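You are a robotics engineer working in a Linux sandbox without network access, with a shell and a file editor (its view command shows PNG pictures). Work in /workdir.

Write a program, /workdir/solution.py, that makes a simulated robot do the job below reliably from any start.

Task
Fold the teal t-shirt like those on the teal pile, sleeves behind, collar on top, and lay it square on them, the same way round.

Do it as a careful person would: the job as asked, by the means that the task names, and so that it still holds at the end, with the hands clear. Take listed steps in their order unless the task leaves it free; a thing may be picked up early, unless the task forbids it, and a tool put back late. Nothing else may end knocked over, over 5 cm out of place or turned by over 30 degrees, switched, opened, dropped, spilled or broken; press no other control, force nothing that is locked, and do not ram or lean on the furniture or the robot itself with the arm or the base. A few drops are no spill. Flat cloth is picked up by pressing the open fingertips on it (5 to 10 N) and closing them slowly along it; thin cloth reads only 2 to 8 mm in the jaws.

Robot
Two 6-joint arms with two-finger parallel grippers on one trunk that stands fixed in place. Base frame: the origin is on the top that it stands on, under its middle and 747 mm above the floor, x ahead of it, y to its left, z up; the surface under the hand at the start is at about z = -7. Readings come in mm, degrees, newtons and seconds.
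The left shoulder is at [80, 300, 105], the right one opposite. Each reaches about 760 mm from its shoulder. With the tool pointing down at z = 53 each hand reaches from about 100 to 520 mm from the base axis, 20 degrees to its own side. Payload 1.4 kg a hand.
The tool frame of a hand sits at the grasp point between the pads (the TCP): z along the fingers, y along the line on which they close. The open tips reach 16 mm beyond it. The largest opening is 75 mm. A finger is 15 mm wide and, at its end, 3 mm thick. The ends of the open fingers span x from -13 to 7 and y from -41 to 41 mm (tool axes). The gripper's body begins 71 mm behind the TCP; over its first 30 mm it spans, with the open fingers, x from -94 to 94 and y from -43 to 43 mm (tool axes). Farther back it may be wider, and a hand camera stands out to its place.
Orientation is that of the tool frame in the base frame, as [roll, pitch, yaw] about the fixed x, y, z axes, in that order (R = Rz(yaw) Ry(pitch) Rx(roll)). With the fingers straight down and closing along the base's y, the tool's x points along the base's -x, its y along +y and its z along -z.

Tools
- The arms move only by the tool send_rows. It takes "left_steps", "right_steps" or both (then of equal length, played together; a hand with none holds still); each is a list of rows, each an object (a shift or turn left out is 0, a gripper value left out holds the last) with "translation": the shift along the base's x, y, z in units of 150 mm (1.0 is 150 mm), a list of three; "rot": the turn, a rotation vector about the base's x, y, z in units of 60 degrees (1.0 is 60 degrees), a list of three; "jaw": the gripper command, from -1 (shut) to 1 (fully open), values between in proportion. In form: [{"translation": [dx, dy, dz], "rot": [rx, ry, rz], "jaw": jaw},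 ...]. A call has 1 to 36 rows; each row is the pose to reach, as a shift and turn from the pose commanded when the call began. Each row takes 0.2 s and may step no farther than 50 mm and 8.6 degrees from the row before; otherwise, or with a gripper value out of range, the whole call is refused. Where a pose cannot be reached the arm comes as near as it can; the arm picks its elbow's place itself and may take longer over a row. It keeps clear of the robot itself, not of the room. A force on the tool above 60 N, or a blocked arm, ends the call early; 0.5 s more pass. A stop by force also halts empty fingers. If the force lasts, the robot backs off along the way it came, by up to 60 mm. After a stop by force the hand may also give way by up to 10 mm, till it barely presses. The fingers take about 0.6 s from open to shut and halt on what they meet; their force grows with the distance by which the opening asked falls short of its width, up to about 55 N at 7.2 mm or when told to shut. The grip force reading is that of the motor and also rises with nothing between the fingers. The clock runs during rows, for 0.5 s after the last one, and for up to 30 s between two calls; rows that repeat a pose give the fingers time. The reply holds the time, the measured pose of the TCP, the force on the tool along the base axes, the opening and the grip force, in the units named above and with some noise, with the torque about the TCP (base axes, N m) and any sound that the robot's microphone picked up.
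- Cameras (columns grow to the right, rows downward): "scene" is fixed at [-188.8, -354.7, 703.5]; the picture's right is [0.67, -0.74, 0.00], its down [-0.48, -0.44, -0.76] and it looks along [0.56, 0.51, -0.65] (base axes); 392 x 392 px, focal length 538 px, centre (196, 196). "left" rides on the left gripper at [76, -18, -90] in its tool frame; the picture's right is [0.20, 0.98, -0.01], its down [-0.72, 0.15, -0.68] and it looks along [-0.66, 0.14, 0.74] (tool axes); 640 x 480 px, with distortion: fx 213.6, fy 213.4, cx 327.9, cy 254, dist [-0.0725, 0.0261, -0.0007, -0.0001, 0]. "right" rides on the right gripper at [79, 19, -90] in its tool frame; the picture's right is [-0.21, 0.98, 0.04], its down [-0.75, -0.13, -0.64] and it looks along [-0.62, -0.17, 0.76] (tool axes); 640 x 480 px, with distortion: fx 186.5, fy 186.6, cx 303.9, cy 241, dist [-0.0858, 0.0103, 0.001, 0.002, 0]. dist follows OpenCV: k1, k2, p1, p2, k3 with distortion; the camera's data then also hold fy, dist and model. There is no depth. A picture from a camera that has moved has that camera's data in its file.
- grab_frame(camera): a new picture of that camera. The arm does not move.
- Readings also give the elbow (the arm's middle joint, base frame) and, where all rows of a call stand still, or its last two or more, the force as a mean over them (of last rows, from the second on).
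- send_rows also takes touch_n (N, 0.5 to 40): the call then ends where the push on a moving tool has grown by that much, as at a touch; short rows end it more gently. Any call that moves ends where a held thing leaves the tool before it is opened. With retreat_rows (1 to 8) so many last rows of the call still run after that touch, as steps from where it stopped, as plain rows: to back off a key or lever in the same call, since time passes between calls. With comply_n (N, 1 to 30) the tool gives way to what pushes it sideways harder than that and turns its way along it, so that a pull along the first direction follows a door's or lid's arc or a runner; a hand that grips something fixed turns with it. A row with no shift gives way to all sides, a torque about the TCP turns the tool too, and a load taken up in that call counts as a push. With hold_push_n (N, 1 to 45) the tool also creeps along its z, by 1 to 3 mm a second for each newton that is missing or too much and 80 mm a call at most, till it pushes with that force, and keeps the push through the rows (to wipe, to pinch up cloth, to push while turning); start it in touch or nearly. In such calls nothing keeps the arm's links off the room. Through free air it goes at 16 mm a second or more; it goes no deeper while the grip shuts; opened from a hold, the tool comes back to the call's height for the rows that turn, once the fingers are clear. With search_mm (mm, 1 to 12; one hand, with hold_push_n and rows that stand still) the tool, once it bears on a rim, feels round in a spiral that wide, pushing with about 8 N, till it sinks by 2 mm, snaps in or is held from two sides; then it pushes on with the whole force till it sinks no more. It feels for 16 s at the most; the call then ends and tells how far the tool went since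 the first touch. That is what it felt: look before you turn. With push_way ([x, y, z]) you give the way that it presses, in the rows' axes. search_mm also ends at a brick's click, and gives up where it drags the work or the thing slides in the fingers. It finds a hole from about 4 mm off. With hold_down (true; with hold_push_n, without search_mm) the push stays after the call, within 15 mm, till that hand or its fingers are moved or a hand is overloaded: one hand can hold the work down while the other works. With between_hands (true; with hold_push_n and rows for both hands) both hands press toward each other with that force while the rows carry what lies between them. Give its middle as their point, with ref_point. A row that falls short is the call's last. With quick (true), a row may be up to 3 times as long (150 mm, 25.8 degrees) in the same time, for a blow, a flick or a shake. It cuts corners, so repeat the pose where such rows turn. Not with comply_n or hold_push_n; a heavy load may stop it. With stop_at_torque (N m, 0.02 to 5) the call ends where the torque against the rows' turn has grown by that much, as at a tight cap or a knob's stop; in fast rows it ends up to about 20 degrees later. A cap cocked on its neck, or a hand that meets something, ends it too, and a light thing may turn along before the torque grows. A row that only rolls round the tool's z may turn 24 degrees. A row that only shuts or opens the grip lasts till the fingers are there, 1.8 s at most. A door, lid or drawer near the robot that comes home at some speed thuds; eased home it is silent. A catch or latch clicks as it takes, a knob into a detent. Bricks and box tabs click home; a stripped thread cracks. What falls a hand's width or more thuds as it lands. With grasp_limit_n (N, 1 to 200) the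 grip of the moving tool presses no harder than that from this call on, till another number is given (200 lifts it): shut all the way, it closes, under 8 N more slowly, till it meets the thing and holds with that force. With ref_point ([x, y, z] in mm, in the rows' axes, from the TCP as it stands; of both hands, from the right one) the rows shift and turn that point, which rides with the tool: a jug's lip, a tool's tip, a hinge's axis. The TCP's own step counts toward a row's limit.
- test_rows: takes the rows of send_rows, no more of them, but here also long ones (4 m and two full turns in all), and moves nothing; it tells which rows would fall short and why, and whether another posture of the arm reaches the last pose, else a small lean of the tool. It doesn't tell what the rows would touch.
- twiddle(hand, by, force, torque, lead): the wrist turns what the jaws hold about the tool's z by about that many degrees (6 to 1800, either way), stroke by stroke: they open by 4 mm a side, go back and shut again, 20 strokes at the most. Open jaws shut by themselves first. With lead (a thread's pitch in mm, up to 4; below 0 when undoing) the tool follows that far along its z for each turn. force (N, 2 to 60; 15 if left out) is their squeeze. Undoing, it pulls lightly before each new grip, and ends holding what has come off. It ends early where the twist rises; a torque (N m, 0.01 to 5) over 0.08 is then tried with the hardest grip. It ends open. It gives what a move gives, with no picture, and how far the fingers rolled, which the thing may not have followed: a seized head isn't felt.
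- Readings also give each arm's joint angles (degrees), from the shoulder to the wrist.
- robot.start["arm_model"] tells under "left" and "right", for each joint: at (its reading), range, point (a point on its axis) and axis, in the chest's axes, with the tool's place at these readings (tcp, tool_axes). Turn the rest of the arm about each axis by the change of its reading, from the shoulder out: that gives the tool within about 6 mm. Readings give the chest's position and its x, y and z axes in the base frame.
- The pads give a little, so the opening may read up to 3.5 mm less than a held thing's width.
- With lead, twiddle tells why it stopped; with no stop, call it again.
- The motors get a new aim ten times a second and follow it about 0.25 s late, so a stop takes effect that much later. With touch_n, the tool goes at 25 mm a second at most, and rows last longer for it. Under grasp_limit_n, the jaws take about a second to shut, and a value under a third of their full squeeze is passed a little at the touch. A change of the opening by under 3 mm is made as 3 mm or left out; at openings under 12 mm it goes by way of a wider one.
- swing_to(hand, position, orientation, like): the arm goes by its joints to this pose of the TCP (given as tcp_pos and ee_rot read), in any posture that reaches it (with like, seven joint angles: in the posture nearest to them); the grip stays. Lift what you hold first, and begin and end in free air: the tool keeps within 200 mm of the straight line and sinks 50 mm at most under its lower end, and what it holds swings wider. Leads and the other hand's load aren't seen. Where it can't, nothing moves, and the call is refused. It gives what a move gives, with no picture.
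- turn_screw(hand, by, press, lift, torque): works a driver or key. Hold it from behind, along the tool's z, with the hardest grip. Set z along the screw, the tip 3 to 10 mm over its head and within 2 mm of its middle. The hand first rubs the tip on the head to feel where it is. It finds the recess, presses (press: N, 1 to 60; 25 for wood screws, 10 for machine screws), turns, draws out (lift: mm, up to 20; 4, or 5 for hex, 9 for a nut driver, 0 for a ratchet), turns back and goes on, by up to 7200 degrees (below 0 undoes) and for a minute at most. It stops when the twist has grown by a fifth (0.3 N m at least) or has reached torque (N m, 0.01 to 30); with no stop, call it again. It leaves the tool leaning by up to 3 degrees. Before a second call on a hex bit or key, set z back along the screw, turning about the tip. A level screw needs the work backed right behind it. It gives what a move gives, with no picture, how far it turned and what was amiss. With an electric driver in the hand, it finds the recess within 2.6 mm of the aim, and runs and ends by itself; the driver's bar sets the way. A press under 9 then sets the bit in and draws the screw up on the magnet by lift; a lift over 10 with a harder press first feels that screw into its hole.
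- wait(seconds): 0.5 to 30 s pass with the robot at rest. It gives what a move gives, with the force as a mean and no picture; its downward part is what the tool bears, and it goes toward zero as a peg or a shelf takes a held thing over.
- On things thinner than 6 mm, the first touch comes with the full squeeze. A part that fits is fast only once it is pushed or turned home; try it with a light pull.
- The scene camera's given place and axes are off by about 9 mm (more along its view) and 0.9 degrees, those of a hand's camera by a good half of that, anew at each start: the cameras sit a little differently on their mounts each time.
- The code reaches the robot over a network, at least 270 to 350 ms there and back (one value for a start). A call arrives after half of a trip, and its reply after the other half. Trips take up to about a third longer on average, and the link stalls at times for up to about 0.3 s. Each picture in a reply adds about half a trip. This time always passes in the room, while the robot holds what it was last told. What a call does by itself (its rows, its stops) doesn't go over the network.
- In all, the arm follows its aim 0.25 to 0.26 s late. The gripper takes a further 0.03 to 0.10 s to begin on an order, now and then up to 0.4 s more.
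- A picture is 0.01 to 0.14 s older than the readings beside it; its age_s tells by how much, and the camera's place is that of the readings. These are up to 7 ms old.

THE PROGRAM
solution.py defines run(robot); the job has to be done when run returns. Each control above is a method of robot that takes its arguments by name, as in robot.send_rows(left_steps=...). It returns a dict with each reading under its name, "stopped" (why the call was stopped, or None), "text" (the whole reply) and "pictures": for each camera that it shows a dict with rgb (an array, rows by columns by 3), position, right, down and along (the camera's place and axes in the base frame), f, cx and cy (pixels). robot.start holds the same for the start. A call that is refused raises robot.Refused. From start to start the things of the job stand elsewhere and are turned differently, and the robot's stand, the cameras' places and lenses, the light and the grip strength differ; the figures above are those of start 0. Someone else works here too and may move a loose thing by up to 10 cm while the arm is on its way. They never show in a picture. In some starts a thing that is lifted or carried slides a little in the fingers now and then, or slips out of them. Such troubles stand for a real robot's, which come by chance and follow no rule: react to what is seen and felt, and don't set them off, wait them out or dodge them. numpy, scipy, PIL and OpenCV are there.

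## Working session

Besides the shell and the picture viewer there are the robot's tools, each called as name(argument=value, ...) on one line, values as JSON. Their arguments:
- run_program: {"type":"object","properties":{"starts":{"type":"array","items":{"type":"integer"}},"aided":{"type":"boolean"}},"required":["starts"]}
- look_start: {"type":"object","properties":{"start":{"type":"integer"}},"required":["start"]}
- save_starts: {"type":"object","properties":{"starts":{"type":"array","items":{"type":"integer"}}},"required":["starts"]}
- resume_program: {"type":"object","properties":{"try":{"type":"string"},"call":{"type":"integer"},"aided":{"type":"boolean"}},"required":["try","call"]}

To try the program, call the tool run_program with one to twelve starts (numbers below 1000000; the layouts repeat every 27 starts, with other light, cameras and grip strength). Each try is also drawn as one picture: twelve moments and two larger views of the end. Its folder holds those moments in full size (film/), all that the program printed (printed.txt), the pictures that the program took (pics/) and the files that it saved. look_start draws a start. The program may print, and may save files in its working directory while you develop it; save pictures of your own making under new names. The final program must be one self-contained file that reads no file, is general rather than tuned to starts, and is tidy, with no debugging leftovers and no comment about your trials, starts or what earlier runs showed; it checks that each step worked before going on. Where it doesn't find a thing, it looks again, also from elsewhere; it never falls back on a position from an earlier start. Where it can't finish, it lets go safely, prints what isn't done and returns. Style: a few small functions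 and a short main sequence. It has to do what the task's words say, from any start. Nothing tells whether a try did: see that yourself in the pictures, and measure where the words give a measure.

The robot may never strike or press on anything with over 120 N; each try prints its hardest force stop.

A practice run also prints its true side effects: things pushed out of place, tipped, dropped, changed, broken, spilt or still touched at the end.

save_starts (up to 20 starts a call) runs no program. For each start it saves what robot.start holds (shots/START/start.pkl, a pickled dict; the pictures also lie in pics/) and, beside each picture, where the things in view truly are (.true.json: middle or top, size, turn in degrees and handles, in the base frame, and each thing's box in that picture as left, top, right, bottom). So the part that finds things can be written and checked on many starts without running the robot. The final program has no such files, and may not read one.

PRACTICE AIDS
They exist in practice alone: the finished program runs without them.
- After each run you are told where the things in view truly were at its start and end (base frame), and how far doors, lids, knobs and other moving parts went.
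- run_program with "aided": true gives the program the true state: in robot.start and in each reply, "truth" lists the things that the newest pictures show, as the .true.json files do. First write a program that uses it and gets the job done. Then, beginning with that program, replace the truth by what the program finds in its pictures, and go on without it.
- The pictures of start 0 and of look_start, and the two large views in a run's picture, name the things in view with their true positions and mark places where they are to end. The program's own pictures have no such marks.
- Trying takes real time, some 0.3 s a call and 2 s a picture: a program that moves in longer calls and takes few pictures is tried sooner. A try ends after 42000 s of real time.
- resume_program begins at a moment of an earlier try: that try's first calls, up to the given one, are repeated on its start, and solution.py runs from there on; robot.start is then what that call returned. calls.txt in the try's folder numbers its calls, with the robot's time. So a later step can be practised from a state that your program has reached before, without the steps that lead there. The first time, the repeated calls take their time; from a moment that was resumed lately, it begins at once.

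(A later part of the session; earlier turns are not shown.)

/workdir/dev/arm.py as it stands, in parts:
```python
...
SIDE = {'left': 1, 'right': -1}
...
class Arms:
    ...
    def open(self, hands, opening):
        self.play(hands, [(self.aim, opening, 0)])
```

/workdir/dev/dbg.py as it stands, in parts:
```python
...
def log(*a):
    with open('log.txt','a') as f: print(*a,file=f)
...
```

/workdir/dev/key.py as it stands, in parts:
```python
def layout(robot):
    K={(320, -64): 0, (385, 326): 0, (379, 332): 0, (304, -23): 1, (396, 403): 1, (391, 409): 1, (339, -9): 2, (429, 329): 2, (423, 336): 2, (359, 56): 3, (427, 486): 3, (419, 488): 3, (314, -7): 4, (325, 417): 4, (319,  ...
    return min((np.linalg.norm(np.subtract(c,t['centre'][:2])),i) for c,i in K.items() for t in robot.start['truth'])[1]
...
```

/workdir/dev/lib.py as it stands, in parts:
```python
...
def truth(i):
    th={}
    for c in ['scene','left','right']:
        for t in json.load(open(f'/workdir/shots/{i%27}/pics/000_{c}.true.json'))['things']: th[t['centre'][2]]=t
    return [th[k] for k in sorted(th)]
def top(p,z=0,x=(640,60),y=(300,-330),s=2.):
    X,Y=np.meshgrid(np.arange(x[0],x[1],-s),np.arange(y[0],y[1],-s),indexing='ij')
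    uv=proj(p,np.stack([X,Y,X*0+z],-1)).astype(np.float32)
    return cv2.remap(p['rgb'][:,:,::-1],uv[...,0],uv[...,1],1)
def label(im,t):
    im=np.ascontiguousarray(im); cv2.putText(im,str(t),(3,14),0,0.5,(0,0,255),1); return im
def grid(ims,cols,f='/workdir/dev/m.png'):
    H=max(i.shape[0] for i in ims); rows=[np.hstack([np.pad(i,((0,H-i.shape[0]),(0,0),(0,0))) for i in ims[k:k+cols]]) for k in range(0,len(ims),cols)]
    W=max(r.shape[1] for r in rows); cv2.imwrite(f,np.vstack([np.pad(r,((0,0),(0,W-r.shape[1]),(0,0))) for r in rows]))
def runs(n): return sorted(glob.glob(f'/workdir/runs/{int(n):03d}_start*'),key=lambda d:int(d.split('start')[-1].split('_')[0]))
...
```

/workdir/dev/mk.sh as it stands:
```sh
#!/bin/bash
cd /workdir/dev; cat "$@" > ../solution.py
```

```bash
cd /workdir; python3 dev/fake.py 2 6 8 14 7 23 4
```

```text
2 sim 197 cpu 6 [] 0 [49, 135] 1 [177, 34] 0 [33] 0 [147] 0 [54]
6 sim 176 cpu 6 [] 0 [21, 246] 0 [139, 180] 0 [35] 0 [142] 0 [4]
8 sim 179 cpu 5 [] 0 [26, 165] 1 [101, 100] 0 [34] 0 [67] 0 [4]
14 sim 173 cpu 5 [] 0 [28, 384] 1 [129, 97] 0 [196] 0 [4]
7 sim 186 cpu 6 [] 0 [69, 113] 1 [204, 82] 0 [33] 0 [150] 0 [1]
23 sim 170 cpu 5 [] 0 [54, 89] 1 [276, 110] 0 [33] 0 [70] 0 [5]
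4 sim 187 cpu 6 [] 0 [33, 140] 1 [163, 93] 0 [33] 0 [131] 0 [7]
```

run_program(starts=[0,1,2,17,3,6,8,14,7,10,23,4], aided=true)

```text
start 0: the program crashed; ended at 0 s after 0 calls; force stops 0; side effects: none; picture: runs/010_start0/film.png
truly, at the start (base frame, mm): teal t-shirt middle [320.0, -64.0, -5.0], its own corners (two of the hem, then the upper outer ends) [[555.0, -226.0, -6.0], [548.0, 107.0, -5.0], [201.0, 186.0, -5.0], [210.0, -318.0, -5.0]], the middle of its top edge [117.0, -68.0, -6.0], 100% lying open; folded teal t-shirt middle [379.0, 332.0, 22.0]; folded teal t-shirt middle [385.0, 326.0, 2.0]
truly, at the end (base frame, mm): teal t-shirt middle [320.0, -64.0, -5.0], its own corners (two of the hem, then the upper outer ends) [[555.0, -226.0, -6.0], [548.0, 107.0, -5.0], [201.0, 186.0, -5.0], [210.0, -318.0, -5.0]], the middle of its top edge [117.0, -68.0, -6.0], 100% lying open; folded teal t-shirt middle [379.0, 332.0, 22.0]; folded teal t-shirt middle [385.0, 326.0, 2.0]
Traceback (most recent call last):
  File "solution.py", line 341, in run
    t=away(b,'start'); Z=t['centre'][2]
  File "solution.py", line 279, in away
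    b.travel(np.r_[HOME,HOME],0,1); b.show('away',()); return b.pics(tag,'right','scene')
    ~~~~~~~~^^^^^^^^^^^^^^^^^^^^^^
  File "solution.py", line 213, in travel
    self.play(group, [(stop, opening, 0)], rest=rest)
    ~~~~~~~~~^^^^^^^^^^^^^^^^^^^^^^^^^^^^^^^^^^^^^^^^
  File "solution.py", line 182, in play
    self.send(hands, rows[first:first + 36])
    ~~~~~~~~~^^^^^^^^^^^^^^^^^^^^^^^^^^^^^^^
  File "solution.py", line 257, in send
    if hasattr(s.robot,'hook'): s.robot.hook(s,rows)
                                ~~~~~~~~~~~~^^^^^^^^
TypeError: Robot.__getattr__.<locals>.call() takes 0 positional arguments but 2 were given

start 1: the program crashed; ended at 0 s after 0 calls; force stops 0; side effects: none; picture: runs/010_start1/film.png
truly, at the start (base frame, mm): teal t-shirt middle [304.0, -23.0, 1.0], its own corners (two of the hem, then the upper outer ends) [[544.0, -177.0, 1.0], [527.0, 156.0, 1.0], [177.0, 223.0, 1.0], [203.0, -280.0, 1.0]], the middle of its top edge [102.0, -33.0, 1.0], 100% lying open; folded teal t-shirt middle [391.0, 409.0, 29.0]; folded teal t-shirt middle [396.0, 403.0, 9.0]
truly, at the end (base frame, mm): teal t-shirt middle [304.0, -23.0, 1.0], its own corners (two of the hem, then the upper outer ends) [[544.0, -177.0, 1.0], [527.0, 156.0, 1.0], [177.0, 223.0, 1.0], [203.0, -280.0, 1.0]], the middle of its top edge [102.0, -33.0, 1.0], 100% lying open; folded teal t-shirt middle [391.0, 409.0, 29.0]; folded teal t-shirt middle [396.0, 403.0, 9.0]
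Traceback (most recent call last):
  File "solution.py", line 341, in run
    t=away(b,'start'); Z=t['centre'][2]
  File "solution.py", line 279, in away
    b.travel(np.r_[HOME,HOME],0,1); b.show('away',()); return b.pics(tag,'right','scene')
    ~~~~~~~~^^^^^^^^^^^^^^^^^^^^^^
  File "solution.py", line 213, in travel
    self.play(group, [(stop, opening, 0)], rest=rest)
    ~~~~~~~~~^^^^^^^^^^^^^^^^^^^^^^^^^^^^^^^^^^^^^^^^
  File "solution.py", line 182, in play
    self.send(hands, rows[first:first + 36])
    ~~~~~~~~~^^^^^^^^^^^^^^^^^^^^^^^^^^^^^^^
  File "solution.py", line 257, in send
    if hasattr(s.robot,'hook'): s.robot.hook(s,rows)
                                ~~~~~~~~~~~~^^^^^^^^
TypeError: Robot.__getattr__.<locals>.call() takes 0 positional arguments but 2 were given

start 2: the program crashed; ended at 0 s after 0 calls; force stops 0; side effects: none; picture: runs/010_start2/film.png
truly, at the start (base frame, mm): teal t-shirt middle [339.0, -9.0, -6.0], its own corners (two of the hem, then the upper outer ends) [[562.0, -186.0, -6.0], [579.0, 146.0, -6.0], [237.0, 249.0, -5.0], [212.0, -255.0, -5.0]], the middle of its top edge [137.0, 1.0, -6.0], 100% lying open; folded teal t-shirt middle [423.0, 336.0, 22.0]; folded teal t-shirt middle [429.0, 329.0, 2.0]
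truly, at the end (base frame, mm): teal t-shirt middle [339.0, -9.0, -6.0], its own corners (two of the hem, then the upper outer ends) [[562.0, -186.0, -6.0], [579.0, 146.0, -6.0], [237.0, 249.0, -5.0], [212.0, -255.0, -5.0]], the middle of its top edge [137.0, 1.0, -6.0], 100% lying open; folded teal t-shirt middle [423.0, 336.0, 22.0]; folded teal t-shirt middle [429.0, 329.0, 2.0]
Traceback (most recent call last):
  File "solution.py", line 341, in run
    t=away(b,'start'); Z=t['centre'][2]
  File "solution.py", line 279, in away
    b.travel(np.r_[HOME,HOME],0,1); b.show('away',()); return b.pics(tag,'right','scene')
    ~~~~~~~~^^^^^^^^^^^^^^^^^^^^^^
  File "solution.py", line 213, in travel
    self.play(group, [(stop, opening, 0)], rest=rest)
    ~~~~~~~~~^^^^^^^^^^^^^^^^^^^^^^^^^^^^^^^^^^^^^^^^
  File "solution.py", line 182, in play
    self.send(hands, rows[first:first + 36])
    ~~~~~~~~~^^^^^^^^^^^^^^^^^^^^^^^^^^^^^^^
  File "solution.py", line 257, in send
    if hasattr(s.robot,'hook'): s.robot.hook(s,rows)
                                ~~~~~~~~~~~~^^^^^^^^
TypeError: Robot.__getattr__.<locals>.call() takes 0 positional arguments but 2 were given

start 17: the program crashed; ended at 0 s after 0 calls; force stops 0; side effects: none; picture: runs/010_start17/film.png
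truly, at the start (base frame, mm): teal t-shirt middle [301.0, -37.0, 0.0], its own corners (two of the hem, then the upper outer ends) [[526.0, -213.0, -1.0], [540.0, 120.0, 0.0], [197.0, 219.0, 0.0], [177.0, -285.0, 0.0]], the middle of its top edge [99.0, -29.0, -1.0], 100% lying open; folded teal t-shirt middle [463.0, 273.0, 27.0]; folded teal t-shirt middle [469.0, 267.0, 7.0]
truly, at the end (base frame, mm): teal t-shirt middle [301.0, -37.0, 0.0], its own corners (two of the hem, then the upper outer ends) [[526.0, -213.0, -1.0], [540.0, 120.0, 0.0], [197.0, 219.0, 0.0], [177.0, -285.0, 0.0]], the middle of its top edge [99.0, -29.0, -1.0], 100% lying open; folded teal t-shirt middle [463.0, 273.0, 27.0]; folded teal t-shirt middle [469.0, 267.0, 7.0]
Traceback (most recent call last):
  File "solution.py", line 341, in run
    t=away(b,'start'); Z=t['centre'][2]
  File "solution.py", line 279, in away
    b.travel(np.r_[HOME,HOME],0,1); b.show('away',()); return b.pics(tag,'right','scene')
    ~~~~~~~~^^^^^^^^^^^^^^^^^^^^^^
  File "solution.py", line 213, in travel
    self.play(group, [(stop, opening, 0)], rest=rest)
    ~~~~~~~~~^^^^^^^^^^^^^^^^^^^^^^^^^^^^^^^^^^^^^^^^
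  File "solution.py", line 182, in play
    self.send(hands, rows[first:first + 36])
    ~~~~~~~~~^^^^^^^^^^^^^^^^^^^^^^^^^^^^^^^
  File "solution.py", line 257, in send
    if hasattr(s.robot,'hook'): s.robot.hook(s,rows)
                                ~~~~~~~~~~~~^^^^^^^^
TypeError: Robot.__getattr__.<locals>.call() takes 0 positional arguments but 2 were given

start 3: the program crashed; ended at 0 s after 0 calls; force stops 0; side effects: none; picture: runs/010_start3/film.png
truly, at the start (base frame, mm): teal t-shirt middle [359.0, 56.0, 1.0], its own corners (two of the hem, then the upper outer ends) [[618.0, -64.0, 1.0], [556.0, 263.0, 1.0], [200.0, 283.0, 2.0], [294.0, -213.0, 2.0]], the middle of its top edge [160.0, 18.0, 1.0], 100% lying open; folded teal t-shirt middle [419.0, 488.0, 29.0]; folded teal t-shirt middle [427.0, 486.0, 9.0]
truly, at the end (base frame, mm): teal t-shirt middle [359.0, 56.0, 1.0], its own corners (two of the hem, then the upper outer ends) [[618.0, -64.0, 1.0], [556.0, 263.0, 1.0], [200.0, 283.0, 2.0], [294.0, -213.0, 2.0]], the middle of its top edge [160.0, 18.0, 1.0], 100% lying open; folded teal t-shirt middle [419.0, 488.0, 29.0]; folded teal t-shirt middle [427.0, 486.0, 9.0]
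Traceback (most recent call last):
  File "solution.py", line 341, in run
    t=away(b,'start'); Z=t['centre'][2]
  File "solution.py", line 279, in away
    b.travel(np.r_[HOME,HOME],0,1); b.show('away',()); return b.pics(tag,'right','scene')
    ~~~~~~~~^^^^^^^^^^^^^^^^^^^^^^
  File "solution.py", line 213, in travel
    self.play(group, [(stop, opening, 0)], rest=rest)
    ~~~~~~~~~^^^^^^^^^^^^^^^^^^^^^^^^^^^^^^^^^^^^^^^^
  File "solution.py", line 182, in play
    self.send(hands, rows[first:first + 36])
    ~~~~~~~~~^^^^^^^^^^^^^^^^^^^^^^^^^^^^^^^
  File "solution.py", line 257, in send
    if hasattr(s.robot,'hook'): s.robot.hook(s,rows)
                                ~~~~~~~~~~~~^^^^^^^^
TypeError: Robot.__getattr__.<locals>.call() takes 0 positional arguments but 2 were given

start 6: the program crashed; ended at 0 s after 0 calls; force stops 0; side effects: none; picture: runs/010_start6/film.png
truly, at the start (base frame, mm): teal t-shirt middle [316.0, 39.0, -6.0], its own corners (two of the hem, then the upper outer ends) [[586.0, -54.0, -6.0], [490.0, 265.0, -6.0], [134.0, 248.0, -5.0], [279.0, -235.0, -5.0]], the middle of its top edge [122.0, -19.0, -6.0], 100% lying open; folded teal t-shirt middle [367.0, 472.0, 22.0]; folded teal t-shirt middle [374.0, 467.0, 2.0]
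truly, at the end (base frame, mm): teal t-shirt middle [316.0, 39.0, -6.0], its own corners (two of the hem, then the upper outer ends) [[586.0, -54.0, -6.0], [490.0, 265.0, -6.0], [134.0, 248.0, -5.0], [279.0, -235.0, -5.0]], the middle of its top edge [122.0, -19.0, -6.0], 100% lying open; folded teal t-shirt middle [367.0, 472.0, 22.0]; folded teal t-shirt middle [374.0, 467.0, 2.0]
Traceback (most recent call last):
  File "solution.py", line 341, in run
    t=away(b,'start'); Z=t['centre'][2]
  File "solution.py", line 279, in away
    b.travel(np.r_[HOME,HOME],0,1); b.show('away',()); return b.pics(tag,'right','scene')
    ~~~~~~~~^^^^^^^^^^^^^^^^^^^^^^
  File "solution.py", line 213, in travel
    self.play(group, [(stop, opening, 0)], rest=rest)
    ~~~~~~~~~^^^^^^^^^^^^^^^^^^^^^^^^^^^^^^^^^^^^^^^^
  File "solution.py", line 182, in play
    self.send(hands, rows[first:first + 36])
    ~~~~~~~~~^^^^^^^^^^^^^^^^^^^^^^^^^^^^^^^
  File "solution.py", line 257, in send
    if hasattr(s.robot,'hook'): s.robot.hook(s,rows)
                                ~~~~~~~~~~~~^^^^^^^^
TypeError: Robot.__getattr__.<locals>.call() takes 0 positional arguments but 2 were given

start 8: the program crashed; ended at 0 s after 0 calls; force stops 0; side effects: none; picture: runs/010_start8/film.png
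truly, at the start (base frame, mm): teal t-shirt middle [317.0, 21.0, -4.0], its own corners (two of the hem, then the upper outer ends) [[573.0, -106.0, -5.0], [518.0, 223.0, -4.0], [163.0, 251.0, -3.0], [245.0, -247.0, -3.0]], the middle of its top edge [117.0, -12.0, -5.0], 100% lying open; folded teal t-shirt middle [429.0, 405.0, 24.0]; folded teal t-shirt middle [435.0, 399.0, 4.0]
truly, at the end (base frame, mm): teal t-shirt middle [317.0, 21.0, -4.0], its own corners (two of the hem, then the upper outer ends) [[573.0, -106.0, -5.0], [518.0, 223.0, -4.0], [163.0, 251.0, -3.0], [245.0, -247.0, -3.0]], the middle of its top edge [117.0, -12.0, -5.0], 100% lying open; folded teal t-shirt middle [429.0, 405.0, 24.0]; folded teal t-shirt middle [435.0, 399.0, 4.0]
Traceback (most recent call last):
  File "solution.py", line 341, in run
    t=away(b,'start'); Z=t['centre'][2]
  File "solution.py", line 279, in away
    b.travel(np.r_[HOME,HOME],0,1); b.show('away',()); return b.pics(tag,'right','scene')
    ~~~~~~~~^^^^^^^^^^^^^^^^^^^^^^
  File "solution.py", line 213, in travel
    self.play(group, [(stop, opening, 0)], rest=rest)
    ~~~~~~~~~^^^^^^^^^^^^^^^^^^^^^^^^^^^^^^^^^^^^^^^^
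  File "solution.py", line 182, in play
    self.send(hands, rows[first:first + 36])
    ~~~~~~~~~^^^^^^^^^^^^^^^^^^^^^^^^^^^^^^^
  File "solution.py", line 257, in send
    if hasattr(s.robot,'hook'): s.robot.hook(s,rows)
                                ~~~~~~~~~~~~^^^^^^^^
TypeError: Robot.__getattr__.<locals>.call() takes 0 positional arguments but 2 were given

start 14: the program crashed; ended at 0 s after 0 calls; force stops 0; side effects: none; picture: runs/010_start14/film.png
truly, at the start (base frame, mm): teal t-shirt middle [357.0, 45.0, -5.0], its own corners (two of the hem, then the upper outer ends) [[615.0, -77.0, -6.0], [555.0, 251.0, -5.0], [199.0, 272.0, -5.0], [291.0, -224.0, -5.0]], the middle of its top edge [158.0, 8.0, -6.0], 100% lying open; folded teal t-shirt middle [386.0, 462.0, 23.0]; folded teal t-shirt middle [394.0, 459.0, 3.0]
truly, at the end (base frame, mm): teal t-shirt middle [357.0, 45.0, -5.0], its own corners (two of the hem, then the upper outer ends) [[615.0, -77.0, -6.0], [555.0, 251.0, -5.0], [199.0, 272.0, -5.0], [291.0, -224.0, -5.0]], the middle of its top edge [158.0, 8.0, -6.0], 100% lying open; folded teal t-shirt middle [386.0, 462.0, 23.0]; folded teal t-shirt middle [394.0, 459.0, 3.0]
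Traceback (most recent call last):
  File "solution.py", line 341, in run
    t=away(b,'start'); Z=t['centre'][2]
  File "solution.py", line 279, in away
    b.travel(np.r_[HOME,HOME],0,1); b.show('away',()); return b.pics(tag,'right','scene')
    ~~~~~~~~^^^^^^^^^^^^^^^^^^^^^^
  File "solution.py", line 213, in travel
    self.play(group, [(stop, opening, 0)], rest=rest)
    ~~~~~~~~~^^^^^^^^^^^^^^^^^^^^^^^^^^^^^^^^^^^^^^^^
  File "solution.py", line 182, in play
    self.send(hands, rows[first:first + 36])
    ~~~~~~~~~^^^^^^^^^^^^^^^^^^^^^^^^^^^^^^^
  File "solution.py", line 257, in send
    if hasattr(s.robot,'hook'): s.robot.hook(s,rows)
                                ~~~~~~~~~~~~^^^^^^^^
TypeError: Robot.__getattr__.<locals>.call() takes 0 positional arguments but 2 were given

start 7: the program crashed; ended at 0 s after 0 calls; force stops 0; side effects: none; picture: runs/010_start7/film.png
truly, at the start (base frame, mm): teal t-shirt middle [301.0, -50.0, 2.0], its own corners (two of the hem, then the upper outer ends) [[524.0, -228.0, 1.0], [541.0, 105.0, 2.0], [199.0, 208.0, 2.0], [174.0, -296.0, 2.0]], the middle of its top edge [99.0, -39.0, 1.0], 100% lying open; folded teal t-shirt middle [398.0, 363.0, 29.0]; folded teal t-shirt middle [405.0, 359.0, 9.0]
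truly, at the end (base frame, mm): teal t-shirt middle [301.0, -50.0, 2.0], its own corners (two of the hem, then the upper outer ends) [[524.0, -228.0, 1.0], [541.0, 105.0, 2.0], [199.0, 208.0, 2.0], [174.0, -296.0, 2.0]], the middle of its top edge [99.0, -39.0, 1.0], 100% lying open; folded teal t-shirt middle [398.0, 363.0, 29.0]; folded teal t-shirt middle [405.0, 359.0, 9.0]
Traceback (most recent call last):
  File "solution.py", line 341, in run
    t=away(b,'start'); Z=t['centre'][2]
  File "solution.py", line 279, in away
    b.travel(np.r_[HOME,HOME],0,1); b.show('away',()); return b.pics(tag,'right','scene')
    ~~~~~~~~^^^^^^^^^^^^^^^^^^^^^^
  File "solution.py", line 213, in travel
    self.play(group, [(stop, opening, 0)], rest=rest)
    ~~~~~~~~~^^^^^^^^^^^^^^^^^^^^^^^^^^^^^^^^^^^^^^^^
  File "solution.py", line 182, in play
    self.send(hands, rows[first:first + 36])
    ~~~~~~~~~^^^^^^^^^^^^^^^^^^^^^^^^^^^^^^^
  File "solution.py", line 257, in send
    if hasattr(s.robot,'hook'): s.robot.hook(s,rows)
                                ~~~~~~~~~~~~^^^^^^^^
TypeError: Robot.__getattr__.<locals>.call() takes 0 positional arguments but 2 were given

start 10: the program crashed; ended at 0 s after 0 calls; force stops 0; side effects: none; picture: runs/010_start10/film.png
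truly, at the start (base frame, mm): teal t-shirt middle [323.0, -27.0, -1.0], its own corners (two of the hem, then the upper outer ends) [[576.0, -159.0, -1.0], [529.0, 171.0, -1.0], [174.0, 207.0, 0.0], [247.0, -292.0, -1.0]], the middle of its top edge [123.0, -56.0, -1.0], 100% lying open; folded teal t-shirt middle [394.0, 439.0, 27.0]; folded teal t-shirt middle [398.0, 432.0, 7.0]
truly, at the end (base frame, mm): teal t-shirt middle [323.0, -27.0, -1.0], its own corners (two of the hem, then the upper outer ends) [[576.0, -159.0, -1.0], [529.0, 171.0, -1.0], [174.0, 207.0, 0.0], [247.0, -292.0, -1.0]], the middle of its top edge [123.0, -56.0, -1.0], 100% lying open; folded teal t-shirt middle [394.0, 439.0, 27.0]; folded teal t-shirt middle [398.0, 432.0, 7.0]
Traceback (most recent call last):
  File "solution.py", line 341, in run
    t=away(b,'start'); Z=t['centre'][2]
  File "solution.py", line 279, in away
    b.travel(np.r_[HOME,HOME],0,1); b.show('away',()); return b.pics(tag,'right','scene')
    ~~~~~~~~^^^^^^^^^^^^^^^^^^^^^^
  File "solution.py", line 213, in travel
    self.play(group, [(stop, opening, 0)], rest=rest)
    ~~~~~~~~~^^^^^^^^^^^^^^^^^^^^^^^^^^^^^^^^^^^^^^^^
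  File "solution.py", line 182, in play
    self.send(hands, rows[first:first + 36])
    ~~~~~~~~~^^^^^^^^^^^^^^^^^^^^^^^^^^^^^^^
  File "solution.py", line 257, in send
    if hasattr(s.robot,'hook'): s.robot.hook(s,rows)
                                ~~~~~~~~~~~~^^^^^^^^
TypeError: Robot.__getattr__.<locals>.call() takes 0 positional arguments but 2 were given

start 23: the program crashed; ended at 0 s after 0 calls; force stops 0; side effects: none; picture: runs/010_start23/film.png
truly, at the start (base frame, mm): teal t-shirt middle [324.0, -53.0, -4.0], its own corners (two of the hem, then the upper outer ends) [[555.0, -221.0, -4.0], [556.0, 112.0, -4.0], [210.0, 199.0, -3.0], [209.0, -305.0, -4.0]], the middle of its top edge [121.0, -52.0, -4.0], 100% lying open; folded teal t-shirt middle [454.0, 400.0, 24.0]; folded teal t-shirt middle [459.0, 393.0, 4.0]
truly, at the end (base frame, mm): teal t-shirt middle [324.0, -53.0, -4.0], its own corners (two of the hem, then the upper outer ends) [[555.0, -221.0, -4.0], [556.0, 112.0, -4.0], [210.0, 199.0, -3.0], [209.0, -305.0, -4.0]], the middle of its top edge [121.0, -52.0, -4.0], 100% lying open; folded teal t-shirt middle [454.0, 400.0, 24.0]; folded teal t-shirt middle [459.0, 393.0, 4.0]
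Traceback (most recent call last):
  File "solution.py", line 341, in run
    t=away(b,'start'); Z=t['centre'][2]
  File "solution.py", line 279, in away
    b.travel(np.r_[HOME,HOME],0,1); b.show('away',()); return b.pics(tag,'right','scene')
    ~~~~~~~~^^^^^^^^^^^^^^^^^^^^^^
  File "solution.py", line 213, in travel
    self.play(group, [(stop, opening, 0)], rest=rest)
    ~~~~~~~~~^^^^^^^^^^^^^^^^^^^^^^^^^^^^^^^^^^^^^^^^
  File "solution.py", line 182, in play
    self.send(hands, rows[first:first + 36])
    ~~~~~~~~~^^^^^^^^^^^^^^^^^^^^^^^^^^^^^^^
  File "solution.py", line 257, in send
    if hasattr(s.robot,'hook'): s.robot.hook(s,rows)
                                ~~~~~~~~~~~~^^^^^^^^
TypeError: Robot.__getattr__.<locals>.call() takes 0 positional arguments but 2 were given

start 4: the program crashed; ended at 0 s after 0 calls; force stops 0; side effects: none; picture: runs/010_start4/film.png
truly, at the start (base frame, mm): teal t-shirt middle [314.0, -7.0, -2.0], its own corners (two of the hem, then the upper outer ends) [[561.0, -150.0, -3.0], [528.0, 181.0, -2.0], [176.0, 232.0, -2.0], [225.0, -270.0, -2.0]], the middle of its top edge [112.0, -27.0, -3.0], 100% lying open; folded teal t-shirt middle [319.0, 423.0, 25.0]; folded teal t-shirt middle [325.0, 417.0, 5.0]
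truly, at the end (base frame, mm): teal t-shirt middle [314.0, -7.0, -2.0], its own corners (two of the hem, then the upper outer ends) [[561.0, -150.0, -3.0], [528.0, 181.0, -2.0], [176.0, 232.0, -2.0], [225.0, -270.0, -2.0]], the middle of its top edge [112.0, -27.0, -3.0], 100% lying open; folded teal t-shirt middle [319.0, 423.0, 25.0]; folded teal t-shirt middle [325.0, 417.0, 5.0]
Traceback (most recent call last):
  File "solution.py", line 341, in run
    t=away(b,'start'); Z=t['centre'][2]
  File "solution.py", line 279, in away
    b.travel(np.r_[HOME,HOME],0,1); b.show('away',()); return b.pics(tag,'right','scene')
    ~~~~~~~~^^^^^^^^^^^^^^^^^^^^^^
  File "solution.py", line 213, in travel
    self.play(group, [(stop, opening, 0)], rest=rest)
    ~~~~~~~~~^^^^^^^^^^^^^^^^^^^^^^^^^^^^^^^^^^^^^^^^
  File "solution.py", line 182, in play
    self.send(hands, rows[first:first + 36])
    ~~~~~~~~~^^^^^^^^^^^^^^^^^^^^^^^^^^^^^^^
  File "solution.py", line 257, in send
    if hasattr(s.robot,'hook'): s.robot.hook(s,rows)
                                ~~~~~~~~~~~~^^^^^^^^
TypeError: Robot.__getattr__.<locals>.call() takes 0 positional arguments but 2 were given
```

```bash
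cd /workdir; sed -i "s/hasattr(s.robot,'hook')/hasattr(type(s.robot),'hook')/" dev/dbg.py; cat > dev/guard.py <<'E'
_run=run
def run(robot):
    import traceback
    try: _run(robot)
    except Exception: log('!!CRASH',traceback.format_exc()); print('crash')
E
dev/mk.sh arm.py dbg.py key.py e.py guard.py; python3 dev/fake.py 2; grep -c CRASH /tmp/fk/log.txt; python3 - <<'E'
exec(open('dev/lib.py').read()); g={}; exec(open('dev/arm.py').read(),g)
for e in pickle.load(open('runs/009_start46/log.pkl','rb'))[:3]:
  for h in SIDE:
    r=e['r']; p,R,_=g['chain'](h,np.delete(r[h+'_joint angles'],2)); print(p-r[h+'_tcp_pos'],(Rot.from_matrix(R)*Rot.from_euler('xyz',r[h+'_ee_rot'],degrees=True).inv()).as_rotvec(degrees=True))
E
```

```text
2 sim 197 cpu 6 [] 0 [49, 135] 1 [177, 34] 0 [33] 0 [147] 0 [54]
0
[-0.1 -0.1 -0.3] [ 0.0  0.0 -0.0]
[ 0.2 -0.2  0.2] [-0.0 -0.0 -0.1]
[-0.0  0.1 -0.2] [ 0.0 -0.0  0.0]
[ 0.1 -0.2 -0.0] [ 0.0 -0.0 -0.0]
[-0.3 -0.2 -0.4] [ 0.0  0.1  0.0]
[ 0.1 -0.2 -0.2] [-0.0  0.0  0.1]
```

run_program(starts=[0,1,2,17,3,6,8,14,7,10,23,4], aided=true)

```text
start 0: the program ran to its end; ended at 50 s after 17 calls; force stops 0; side effects: none; picture: runs/011_start0/film.png
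truly, at the start (base frame, mm): teal t-shirt middle [320.0, -64.0, -5.0], its own corners (two of the hem, then the upper outer ends) [[555.0, -226.0, -6.0], [548.0, 107.0, -5.0], [201.0, 186.0, -5.0], [210.0, -318.0, -5.0]], the middle of its top edge [117.0, -68.0, -6.0], 100% lying open; folded teal t-shirt middle [379.0, 332.0, 22.0]; folded teal t-shirt middle [385.0, 326.0, 2.0]
truly, at the end (base frame, mm): teal t-shirt middle [324.0, -71.0, -2.0], its own corners (two of the hem, then the upper outer ends) [[558.0, -206.0, -6.0], [549.0, 28.0, -6.0], [221.0, -63.0, -6.0], [215.0, -300.0, -4.0]], the middle of its top edge [124.0, -49.0, -6.0], 81% lying open; folded teal t-shirt middle [379.0, 332.0, 22.0]; folded teal t-shirt middle [385.0, 326.0, 2.0]
crash

start 1: the program ran to its end; ended at 195 s after 82 calls; force stops 0; side effects: none; picture: runs/011_start1/film.png
truly, at the start (base frame, mm): teal t-shirt middle [304.0, -23.0, 1.0], its own corners (two of the hem, then the upper outer ends) [[544.0, -177.0, 1.0], [527.0, 156.0, 1.0], [177.0, 223.0, 1.0], [203.0, -280.0, 1.0]], the middle of its top edge [102.0, -33.0, 1.0], 100% lying open; folded teal t-shirt middle [391.0, 409.0, 29.0]; folded teal t-shirt middle [396.0, 403.0, 9.0]
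truly, at the end (base frame, mm): teal t-shirt middle [405.0, 400.0, 47.0], its own corners (two of the hem, then the upper outer ends) [[318.0, 327.0, 41.0], [570.0, 372.0, -26.0], [426.0, 508.0, 0.0], [410.0, 238.0, 7.0]], the middle of its top edge [282.0, 405.0, 40.0], 39% lying open; folded teal t-shirt middle [388.0, 409.0, 28.0]; folded teal t-shirt middle [394.0, 402.0, 8.0]

start 2: the program ran to its end; ended at 214 s after 85 calls; force stops 0; side effects: none; picture: runs/011_start2/film.png
truly, at the start (base frame, mm): teal t-shirt middle [339.0, -9.0, -6.0], its own corners (two of the hem, then the upper outer ends) [[562.0, -186.0, -6.0], [579.0, 146.0, -6.0], [237.0, 249.0, -5.0], [212.0, -255.0, -5.0]], the middle of its top edge [137.0, 1.0, -6.0], 100% lying open; folded teal t-shirt middle [423.0, 336.0, 22.0]; folded teal t-shirt middle [429.0, 329.0, 2.0]
truly, at the end (base frame, mm): teal t-shirt middle [455.0, 322.0, 45.0], its own corners (two of the hem, then the upper outer ends) [[362.0, 268.0, 22.0], [501.0, 273.0, 31.0], [471.0, 432.0, 37.0], [503.0, 244.0, 30.0]], the middle of its top edge [326.0, 336.0, 34.0], 31% lying open; folded teal t-shirt middle [419.0, 336.0, 20.0]; folded teal t-shirt middle [425.0, 329.0, 1.0]

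start 17: the program ran to its end; ended at 176 s after 80 calls; force stops 0; side effects: od tee on the floor; picture: runs/011_start17/film.png
truly, at the start (base frame, mm): teal t-shirt middle [301.0, -37.0, 0.0], its own corners (two of the hem, then the upper outer ends) [[526.0, -213.0, -1.0], [540.0, 120.0, 0.0], [197.0, 219.0, 0.0], [177.0, -285.0, 0.0]], the middle of its top edge [99.0, -29.0, -1.0], 100% lying open; folded teal t-shirt middle [463.0, 273.0, 27.0]; folded teal t-shirt middle [469.0, 267.0, 7.0]
truly, at the end (base frame, mm): folded teal t-shirt middle [450.0, 267.0, 26.0]; folded teal t-shirt middle [461.0, 266.0, 7.0]

start 3: the program ran to its end; ended at 182 s after 79 calls; force stops 0; side effects: none; picture: runs/011_start3/film.png
truly, at the start (base frame, mm): teal t-shirt middle [359.0, 56.0, 1.0], its own corners (two of the hem, then the upper outer ends) [[618.0, -64.0, 1.0], [556.0, 263.0, 1.0], [200.0, 283.0, 2.0], [294.0, -213.0, 2.0]], the middle of its top edge [160.0, 18.0, 1.0], 100% lying open; folded teal t-shirt middle [419.0, 488.0, 29.0]; folded teal t-shirt middle [427.0, 486.0, 9.0]
truly, at the end (base frame, mm): teal t-shirt middle [379.0, 446.0, 59.0], its own corners (two of the hem, then the upper outer ends) [[500.0, 514.0, 43.0], [381.0, 437.0, 35.0], [356.0, 483.0, 52.0], [384.0, 490.0, 37.0]], the middle of its top edge [326.0, 442.0, 56.0], 16% lying open; folded teal t-shirt middle [418.0, 487.0, 27.0]; folded teal t-shirt middle [427.0, 485.0, 8.0]

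start 6: the program ran to its end; ended at 183 s after 77 calls; force stops 0; side effects: none; picture: runs/011_start6/film.png
truly, at the start (base frame, mm): teal t-shirt middle [316.0, 39.0, -6.0], its own corners (two of the hem, then the upper outer ends) [[586.0, -54.0, -6.0], [490.0, 265.0, -6.0], [134.0, 248.0, -5.0], [279.0, -235.0, -5.0]], the middle of its top edge [122.0, -19.0, -6.0], 100% lying open; folded teal t-shirt middle [367.0, 472.0, 22.0]; folded teal t-shirt middle [374.0, 467.0, 2.0]
truly, at the end (base frame, mm): teal t-shirt middle [336.0, 484.0, 57.0], its own corners (two of the hem, then the upper outer ends) [[316.0, 460.0, 32.0], [450.0, 427.0, 34.0], [340.0, 450.0, 66.0], [368.0, 436.0, 33.0]], the middle of its top edge [274.0, 451.0, 37.0], 22% lying open; folded teal t-shirt middle [367.0, 472.0, 21.0]; folded teal t-shirt middle [374.0, 467.0, 2.0]

start 8: the program ran to its end; ended at 161 s after 76 calls; force stops 0; side effects: none; picture: runs/011_start8/film.png
truly, at the start (base frame, mm): teal t-shirt middle [317.0, 21.0, -4.0], its own corners (two of the hem, then the upper outer ends) [[573.0, -106.0, -5.0], [518.0, 223.0, -4.0], [163.0, 251.0, -3.0], [245.0, -247.0, -3.0]], the middle of its top edge [117.0, -12.0, -5.0], 100% lying open; folded teal t-shirt middle [429.0, 405.0, 24.0]; folded teal t-shirt middle [435.0, 399.0, 4.0]
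truly, at the end (base frame, mm): teal t-shirt middle [489.0, 354.0, 36.0], its own corners (two of the hem, then the upper outer ends) [[545.0, 194.0, 10.0], [610.0, 248.0, -5.0], [557.0, 466.0, 29.0], [404.0, 361.0, 34.0]], the middle of its top edge [345.0, 401.0, 36.0], 32% lying open; folded teal t-shirt middle [429.0, 405.0, 23.0]; folded teal t-shirt middle [435.0, 399.0, 3.0]

start 14: the program ran to its end; ended at 186 s after 71 calls; force stops 0; side effects: none; picture: runs/011_start14/film.png
truly, at the start (base frame, mm): teal t-shirt middle [357.0, 45.0, -5.0], its own corners (two of the hem, then the upper outer ends) [[615.0, -77.0, -6.0], [555.0, 251.0, -5.0], [199.0, 272.0, -5.0], [291.0, -224.0, -5.0]], the middle of its top edge [158.0, 8.0, -6.0], 100% lying open; folded teal t-shirt middle [386.0, 462.0, 23.0]; folded teal t-shirt middle [394.0, 459.0, 3.0]
truly, at the end (base frame, mm): teal t-shirt middle [393.0, 453.0, 52.0], its own corners (two of the hem, then the upper outer ends) [[355.0, 382.0, 34.0], [377.0, 448.0, 36.0], [394.0, 443.0, 55.0], [478.0, 393.0, 35.0]], the middle of its top edge [312.0, 421.0, 58.0], 24% lying open; folded teal t-shirt middle [386.0, 462.0, 22.0]; folded teal t-shirt middle [394.0, 459.0, 2.0]

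start 7: the program ran to its end; ended at 183 s after 81 calls; force stops 0; side effects: none; picture: runs/011_start7/film.png
truly, at the start (base frame, mm): teal t-shirt middle [301.0, -50.0, 2.0], its own corners (two of the hem, then the upper outer ends) [[524.0, -228.0, 1.0], [541.0, 105.0, 2.0], [199.0, 208.0, 2.0], [174.0, -296.0, 2.0]], the middle of its top edge [99.0, -39.0, 1.0], 100% lying open; folded teal t-shirt middle [398.0, 363.0, 29.0]; folded teal t-shirt middle [405.0, 359.0, 9.0]
truly, at the end (base frame, mm): teal t-shirt middle [464.0, 19.0, 27.0], its own corners (two of the hem, then the upper outer ends) [[406.0, -2.0, 3.0], [419.0, 48.0, 4.0], [507.0, 41.0, 34.0], [372.0, 35.0, 1.0]], the middle of its top edge [460.0, 64.0, 30.0], 14% lying open; folded teal t-shirt middle [398.0, 363.0, 29.0]; folded teal t-shirt middle [405.0, 359.0, 9.0]

start 10: the program ran to its end; ended at 192 s after 81 calls; force stops 0; side effects: none; picture: runs/011_start10/film.png
truly, at the start (base frame, mm): teal t-shirt middle [323.0, -27.0, -1.0], its own corners (two of the hem, then the upper outer ends) [[576.0, -159.0, -1.0], [529.0, 171.0, -1.0], [174.0, 207.0, 0.0], [247.0, -292.0, -1.0]], the middle of its top edge [123.0, -56.0, -1.0], 100% lying open; folded teal t-shirt middle [394.0, 439.0, 27.0]; folded teal t-shirt middle [398.0, 432.0, 7.0]
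truly, at the end (base frame, mm): teal t-shirt middle [368.0, 403.0, 40.0], its own corners (two of the hem, then the upper outer ends) [[390.0, 276.0, 9.0], [419.0, 374.0, 13.0], [363.0, 381.0, 51.0], [285.0, 353.0, 7.0]], the middle of its top edge [326.0, 423.0, 16.0], 21% lying open; folded teal t-shirt middle [411.0, 500.0, 26.0]; folded teal t-shirt middle [413.0, 490.0, 6.0]

start 23: the program ran to its end; ended at 190 s after 80 calls; force stops 0; side effects: none; picture: runs/011_start23/film.png
truly, at the start (base frame, mm): teal t-shirt middle [324.0, -53.0, -4.0], its own corners (two of the hem, then the upper outer ends) [[555.0, -221.0, -4.0], [556.0, 112.0, -4.0], [210.0, 199.0, -3.0], [209.0, -305.0, -4.0]], the middle of its top edge [121.0, -52.0, -4.0], 100% lying open; folded teal t-shirt middle [454.0, 400.0, 24.0]; folded teal t-shirt middle [459.0, 393.0, 4.0]
truly, at the end (base frame, mm): teal t-shirt middle [497.0, 346.0, 29.0], its own corners (two of the hem, then the upper outer ends) [[473.0, 203.0, 1.0], [436.0, 329.0, 8.0], [440.0, 338.0, 17.0], [461.0, 437.0, 40.0]], the middle of its top edge [369.0, 391.0, 35.0], 32% lying open; folded teal t-shirt middle [459.0, 443.0, 24.0]; folded teal t-shirt middle [466.0, 436.0, 4.0]

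start 4: the program ran to its end; ended at 85 s after 28 calls; force stops 0; side effects: none; picture: runs/011_start4/film.png
truly, at the start (base frame, mm): teal t-shirt middle [314.0, -7.0, -2.0], its own corners (two of the hem, then the upper outer ends) [[561.0, -150.0, -3.0], [528.0, 181.0, -2.0], [176.0, 232.0, -2.0], [225.0, -270.0, -2.0]], the middle of its top edge [112.0, -27.0, -3.0], 100% lying open; folded teal t-shirt middle [319.0, 423.0, 25.0]; folded teal t-shirt middle [325.0, 417.0, 5.0]
truly, at the end (base frame, mm): teal t-shirt middle [309.0, -14.0, 4.0], its own corners (two of the hem, then the upper outer ends) [[544.0, -18.0, -3.0], [528.0, 49.0, -3.0], [207.0, -90.0, -3.0], [206.0, 13.0, 0.0]], the middle of its top edge [112.0, -49.0, -3.0], 51% lying open
crash
```

```bash
cd /workdir; for i in 0 4; do grep -A30 '!!' runs/011_start$i/log.txt | grep -v '^  ' | cut -c1-330; done; grep -c STOP runs/011*/log.txt | tr '\n' ' '; for d in runs/011*; do echo $(head -1 $d/log.txt) $(grep -E '^(shut|laid)' $d/log.txt | sed -E 's/^(.)[a-z]* real[^|]*/\1/; s/\| [lr] [^|]*gap//g'); done
cat > dev/v1.py <<'E'
exec(open('/workdir/dev/lib.py').read())
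ims=[]
for d in runs(sys.argv[1]):
    for e in pickle.load(open(d+'/log.pkl','rb')):
        if e['tag'] in sys.argv[3:]:
            if e['tag']=='end': c=truth(int(d.split('start')[-1].split('_')[0]))[2]['centre']; im=top(e['pics']['left'],z=35,x=(c[0]+290,c[0]-290),y=(c[1]+200,c[1]-230),s=2.3)
            else: im=top(e['pics']['right'],x=(660,80),y=(210,-220),s=2.3)
            ims.append(label(im,d.split('start')[-1]+e['tag']))
grid(ims,int(sys.argv[2]))
E
python3 dev/v1.py 11 10 side tucked packet end
```

```text
!!STOP real 12 sim 11.4  left hand out of reach, approached as far as the arm can: row 19 (row 19: the arm would meet the other arm; short by 18.0 mm and 5.0 degrees) | l [532.  47.  92.] err [0. 0. 0.] Fz 3.6 gap 39.0 | r [149.  31.  84.] err [0. 0. 0.] Fz -2.8 gap 38.1
!!STOP real 14 sim 12.6  right hand out of reach, approached as far as the arm can: row 1 (row 1: the arm would meet the other arm; short by 5.0 mm and 1.0 degrees) | l [535.  46.  71.] err [0. 0. 0.] Fz -1.9 gap 39.0 | r [156.  36.  73.] err [0. 0. 0.] Fz -0.6 gap 38.1
hover real 14 sim 12.6  right hand out of reach, approached as far as the arm can: row 1 (row 1: the arm would meet the other arm; short by 5.0 mm and 1.0 degrees) | l [535.  46.  71.] err [0. 0. 0.] Fz -1.9 gap 39.0 | r [156.  36.  73.] err [0. 0. 0.] Fz -0.6 gap 38.1
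press real 54 sim 16.2  | l [530.  35.  -2.] err [ 1. -3.  0.] Fz 10.1 gap 35.7 | r [150.  28.  -2.] err [-2.  2.  1.] Fz 10.2 gap 38.1
shut real 123 sim 18.8  | l [530.  35.  -2.] err [ 3. -6.  2.] Fz 8.7 gap 3.0 | r [150.  28.  -2.] err [-2. -0.  1.] Fz 12.1 gap 3.0
!!STOP real 175 sim 20.6  left hand out of reach, approached as far as the arm can: row 4 (row 4: the arm would meet the other arm; short by 17.0 mm and 3.0 degrees) | l [533.   2.  39.] err [0. 0. 0.] Fz 0.4 gap 3.0 | r [146. -14.  53.] err [0. 0. 0.] Fz -1.4 gap 3.0
up real 175 sim 20.6  left hand out of reach, approached as far as the arm can: row 4 (row 4: the arm would meet the other arm; short by 17.0 mm and 3.0 degrees) | l [533.   2.  39.] err [0. 0. 0.] Fz 0.4 gap 3.0 | r [146. -14.  53.] err [0. 0. 0.] Fz -1.4 gap 3.0
laid real 356 sim 27.8  | l [534.  39.   6.] err [ 3. -5. 26.] Fz 2.6 gap 3.0 | r [146.  32.   6.] err [ 2. -3.  8.] Fz -1.4 gap 3.0
away real 430 sim 40.6 
plan 1 [249, 110]
!!STOP real 440 sim 49.9  left hand out of reach, approached as far as the arm can: row 32 (row 32: joint 4 at its end (1 is at the shoulder); short by 9.0 mm and 4.0 degrees) | l [255. -58. 109.] err [0. 0. 0.] Fz -4.6 gap 30.0 | r [ 378. -260.  217.] err [ 3. -6.  1.] Fz 1.7 gap 0.0
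!!CRASH Traceback (most recent call last):
Refused: row 1 steps farther than a row can; nothing moved

!!STOP real 184 sim 19.0  left hand out of reach, approached as far as the arm can: row 6 (row 6: the arm would meet the other arm; short by 15.0 mm and 3.0 degrees) right hand out of reach, approached as far as the arm can: row 6 (row 6: the arm would meet the other arm; short by 18.0 mm and 1.0 degrees) | l [523.  38.  68.] er
up real 184 sim 19.0  left hand out of reach, approached as far as the arm can: row 6 (row 6: the arm would meet the other arm; short by 15.0 mm and 3.0 degrees) right hand out of reach, approached as far as the arm can: row 6 (row 6: the arm would meet the other arm; short by 18.0 mm and 1.0 degrees) | l [523.  38.  68.] err [0
laid real 352 sim 25.3  | l [519. 112.   9.] err [1. 1. 2.] Fz -0.4 gap 4.8 | r [133.  74.   9.] err [ 0. -4.  3.] Fz 0.4 gap 4.3
away real 421 sim 38.1 
plan 1 [125, 73]
hover real 441 sim 56.2  | r [530. -64.  30.] err [-3. -3.  8.] Fz -0.2 gap 39.0 | l [152. -99.  30.] err [ 8.  1. 15.] Fz 2.2 gap 39.0
press real 472 sim 58.6  | r [530. -64.   1.] err [-2. -0.  0.] Fz 10.0 gap 36.0 | l [152. -99.   1.] err [-1. 13.  4.] Fz 6.8 gap 36.1
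shut real 614 sim 65.8  | r [530. -64.   1.] err [-0.  1. -0.] Fz 7.8 gap 5.0 | l [152. -99.   1.] err [-0. 13.  3.] Fz 8.2 gap 4.0
up real 688 sim 68.9  | l [132.  71. 180.] err [ 9. -2.  2.] Fz 4.2 gap 3.9 | r [518. 107. 181.] err [ -9.  -2. -15.] Fz -2.8 gap 4.6
laid real 800 sim 74.3  | l [ 148. -103.    9.] err [ 1.  2. 12.] Fz -0.9 gap 3.9 | r [535. -67.   9.] err [-6. -4.  5.] Fz 1.0 gap 4.3
!!STOP real 852 sim 84.5  left hand out of reach, approached as far as the arm can: row 1 (row 1: joint 4 at its end (1 is at the shoulder); short by 6.0 mm and 2.0 degrees) | l [ 161. -138.  113.] err [0. 0. 0.] Fz -0.8 gap 24.9 | r [ 380. -260.  218.] err [-3. -6.  0.] Fz 1.2 gap 0.0
!!CRASH Traceback (most recent call last):
Refused: row 1 steps farther than a row can; nothing moved

runs/011_start0/log.txt:4 runs/011_start1/log.txt:3 runs/011_start10/log.txt:0 runs/011_start14/log.txt:0 runs/011_start17/log.txt:7 runs/011_start2/log.txt:0 runs/011_start23/log.txt:2 runs/011_start3/log.txt:3 runs/011_start4/log.txt:2 runs/011_start6/log.txt:4 runs/011_start7/log.txt:5 runs/011_start8/log.txt:4 variant 0 a carry 8 25 s 3.0 3.0 l 3.0 3.0
variant 1 b carry 8 40 s 5.7 0.0 l 3.2 0.0 s 0.0 1.6 l 1.6 0.0 s 3.0 0.0 l 3.0 0.0 s 5.4 1.9 l 5.1 1.9 s 4.6 7.8 l 4.6 4.3
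variant 10 b drag 14 40 s 3.0 2.8 l 2.8 2.8 s 3.2 0.0 l 0.0 2.8 s 3.2 0.0 l 3.2 0.0 s 5.8 0.0 l 3.0 0.0 s 8.0 l 7.2
variant 14 a mid 8 40 s 4.8 2.7 l 4.5 2.7 s 2.1 4.8 l 3.3 2.1 s 7.2 5.7 l 6.6 2.7 s 7.8 l 6.6
variant 17 c carry 12 40 s 4.4 0.0 l 4.2 0.0 s 4.6 3.6 l 3.6 4.4 s 4.2 6.5 l 4.0 6.5 s 3.0 5.1 l 3.0 4.9 s 2.9 0.0 l 2.9 0.0
variant 2 b carry 16 25 s 2.9 2.6 l 2.9 2.6 s 2.6 2.6 l 2.6 2.3 s 7.5 7.0 l 7.2 4.3 s 6.1 2.6 l 5.5 2.6 s 3.2 7.5 l 3.2 4.1
variant 23 c drag 8 25 s 1.9 3.0 l 1.9 3.0 s 3.3 3.0 l 3.0 3.0 s 6.7 4.1 l 4.1 4.1 s 6.7 4.1 l 3.3 3.7 s 7.8 l 4.8
variant 3 b mid 8 25 s 4.1 2.7 l 3.7 2.7 s 3.7 3.4 l 3.4 3.4 s 3.1 0.0 l 3.1 0.0 s 2.4 0.0 l 2.4 0.0 s 17.7 l 16.3
variant 4 b mid 14 40 s 5.1 4.6 l 4.8 4.3 s 5.0 4.0 l 3.9 4.3
variant 6 b mid 8 40 s 3.1 1.9 l 2.8 1.9 s 4.0 4.7 l 4.0 4.3 s 4.0 0.0 l 4.0 0.0 s 4.3 0.0 l 4.3 0.0 s 8.7 l 8.1
variant 7 b drag 8 25 s 3.0 2.8 l 2.9 2.6 s 3.3 2.8 l 2.8 3.3 s 7.6 0.0 l 7.5 0.0 s 4.1 0.0 l 4.0 0.0 s 0.0 l 0.0
variant 8 c mid 8 25 s 5.1 3.1 l 3.1 3.1 s 2.7 3.5 l 2.7 3.5 s 8.2 0.0 l 8.2 0.0 s 5.9 0.0 l 5.5 0.0 s 7.8 l 7.4
```

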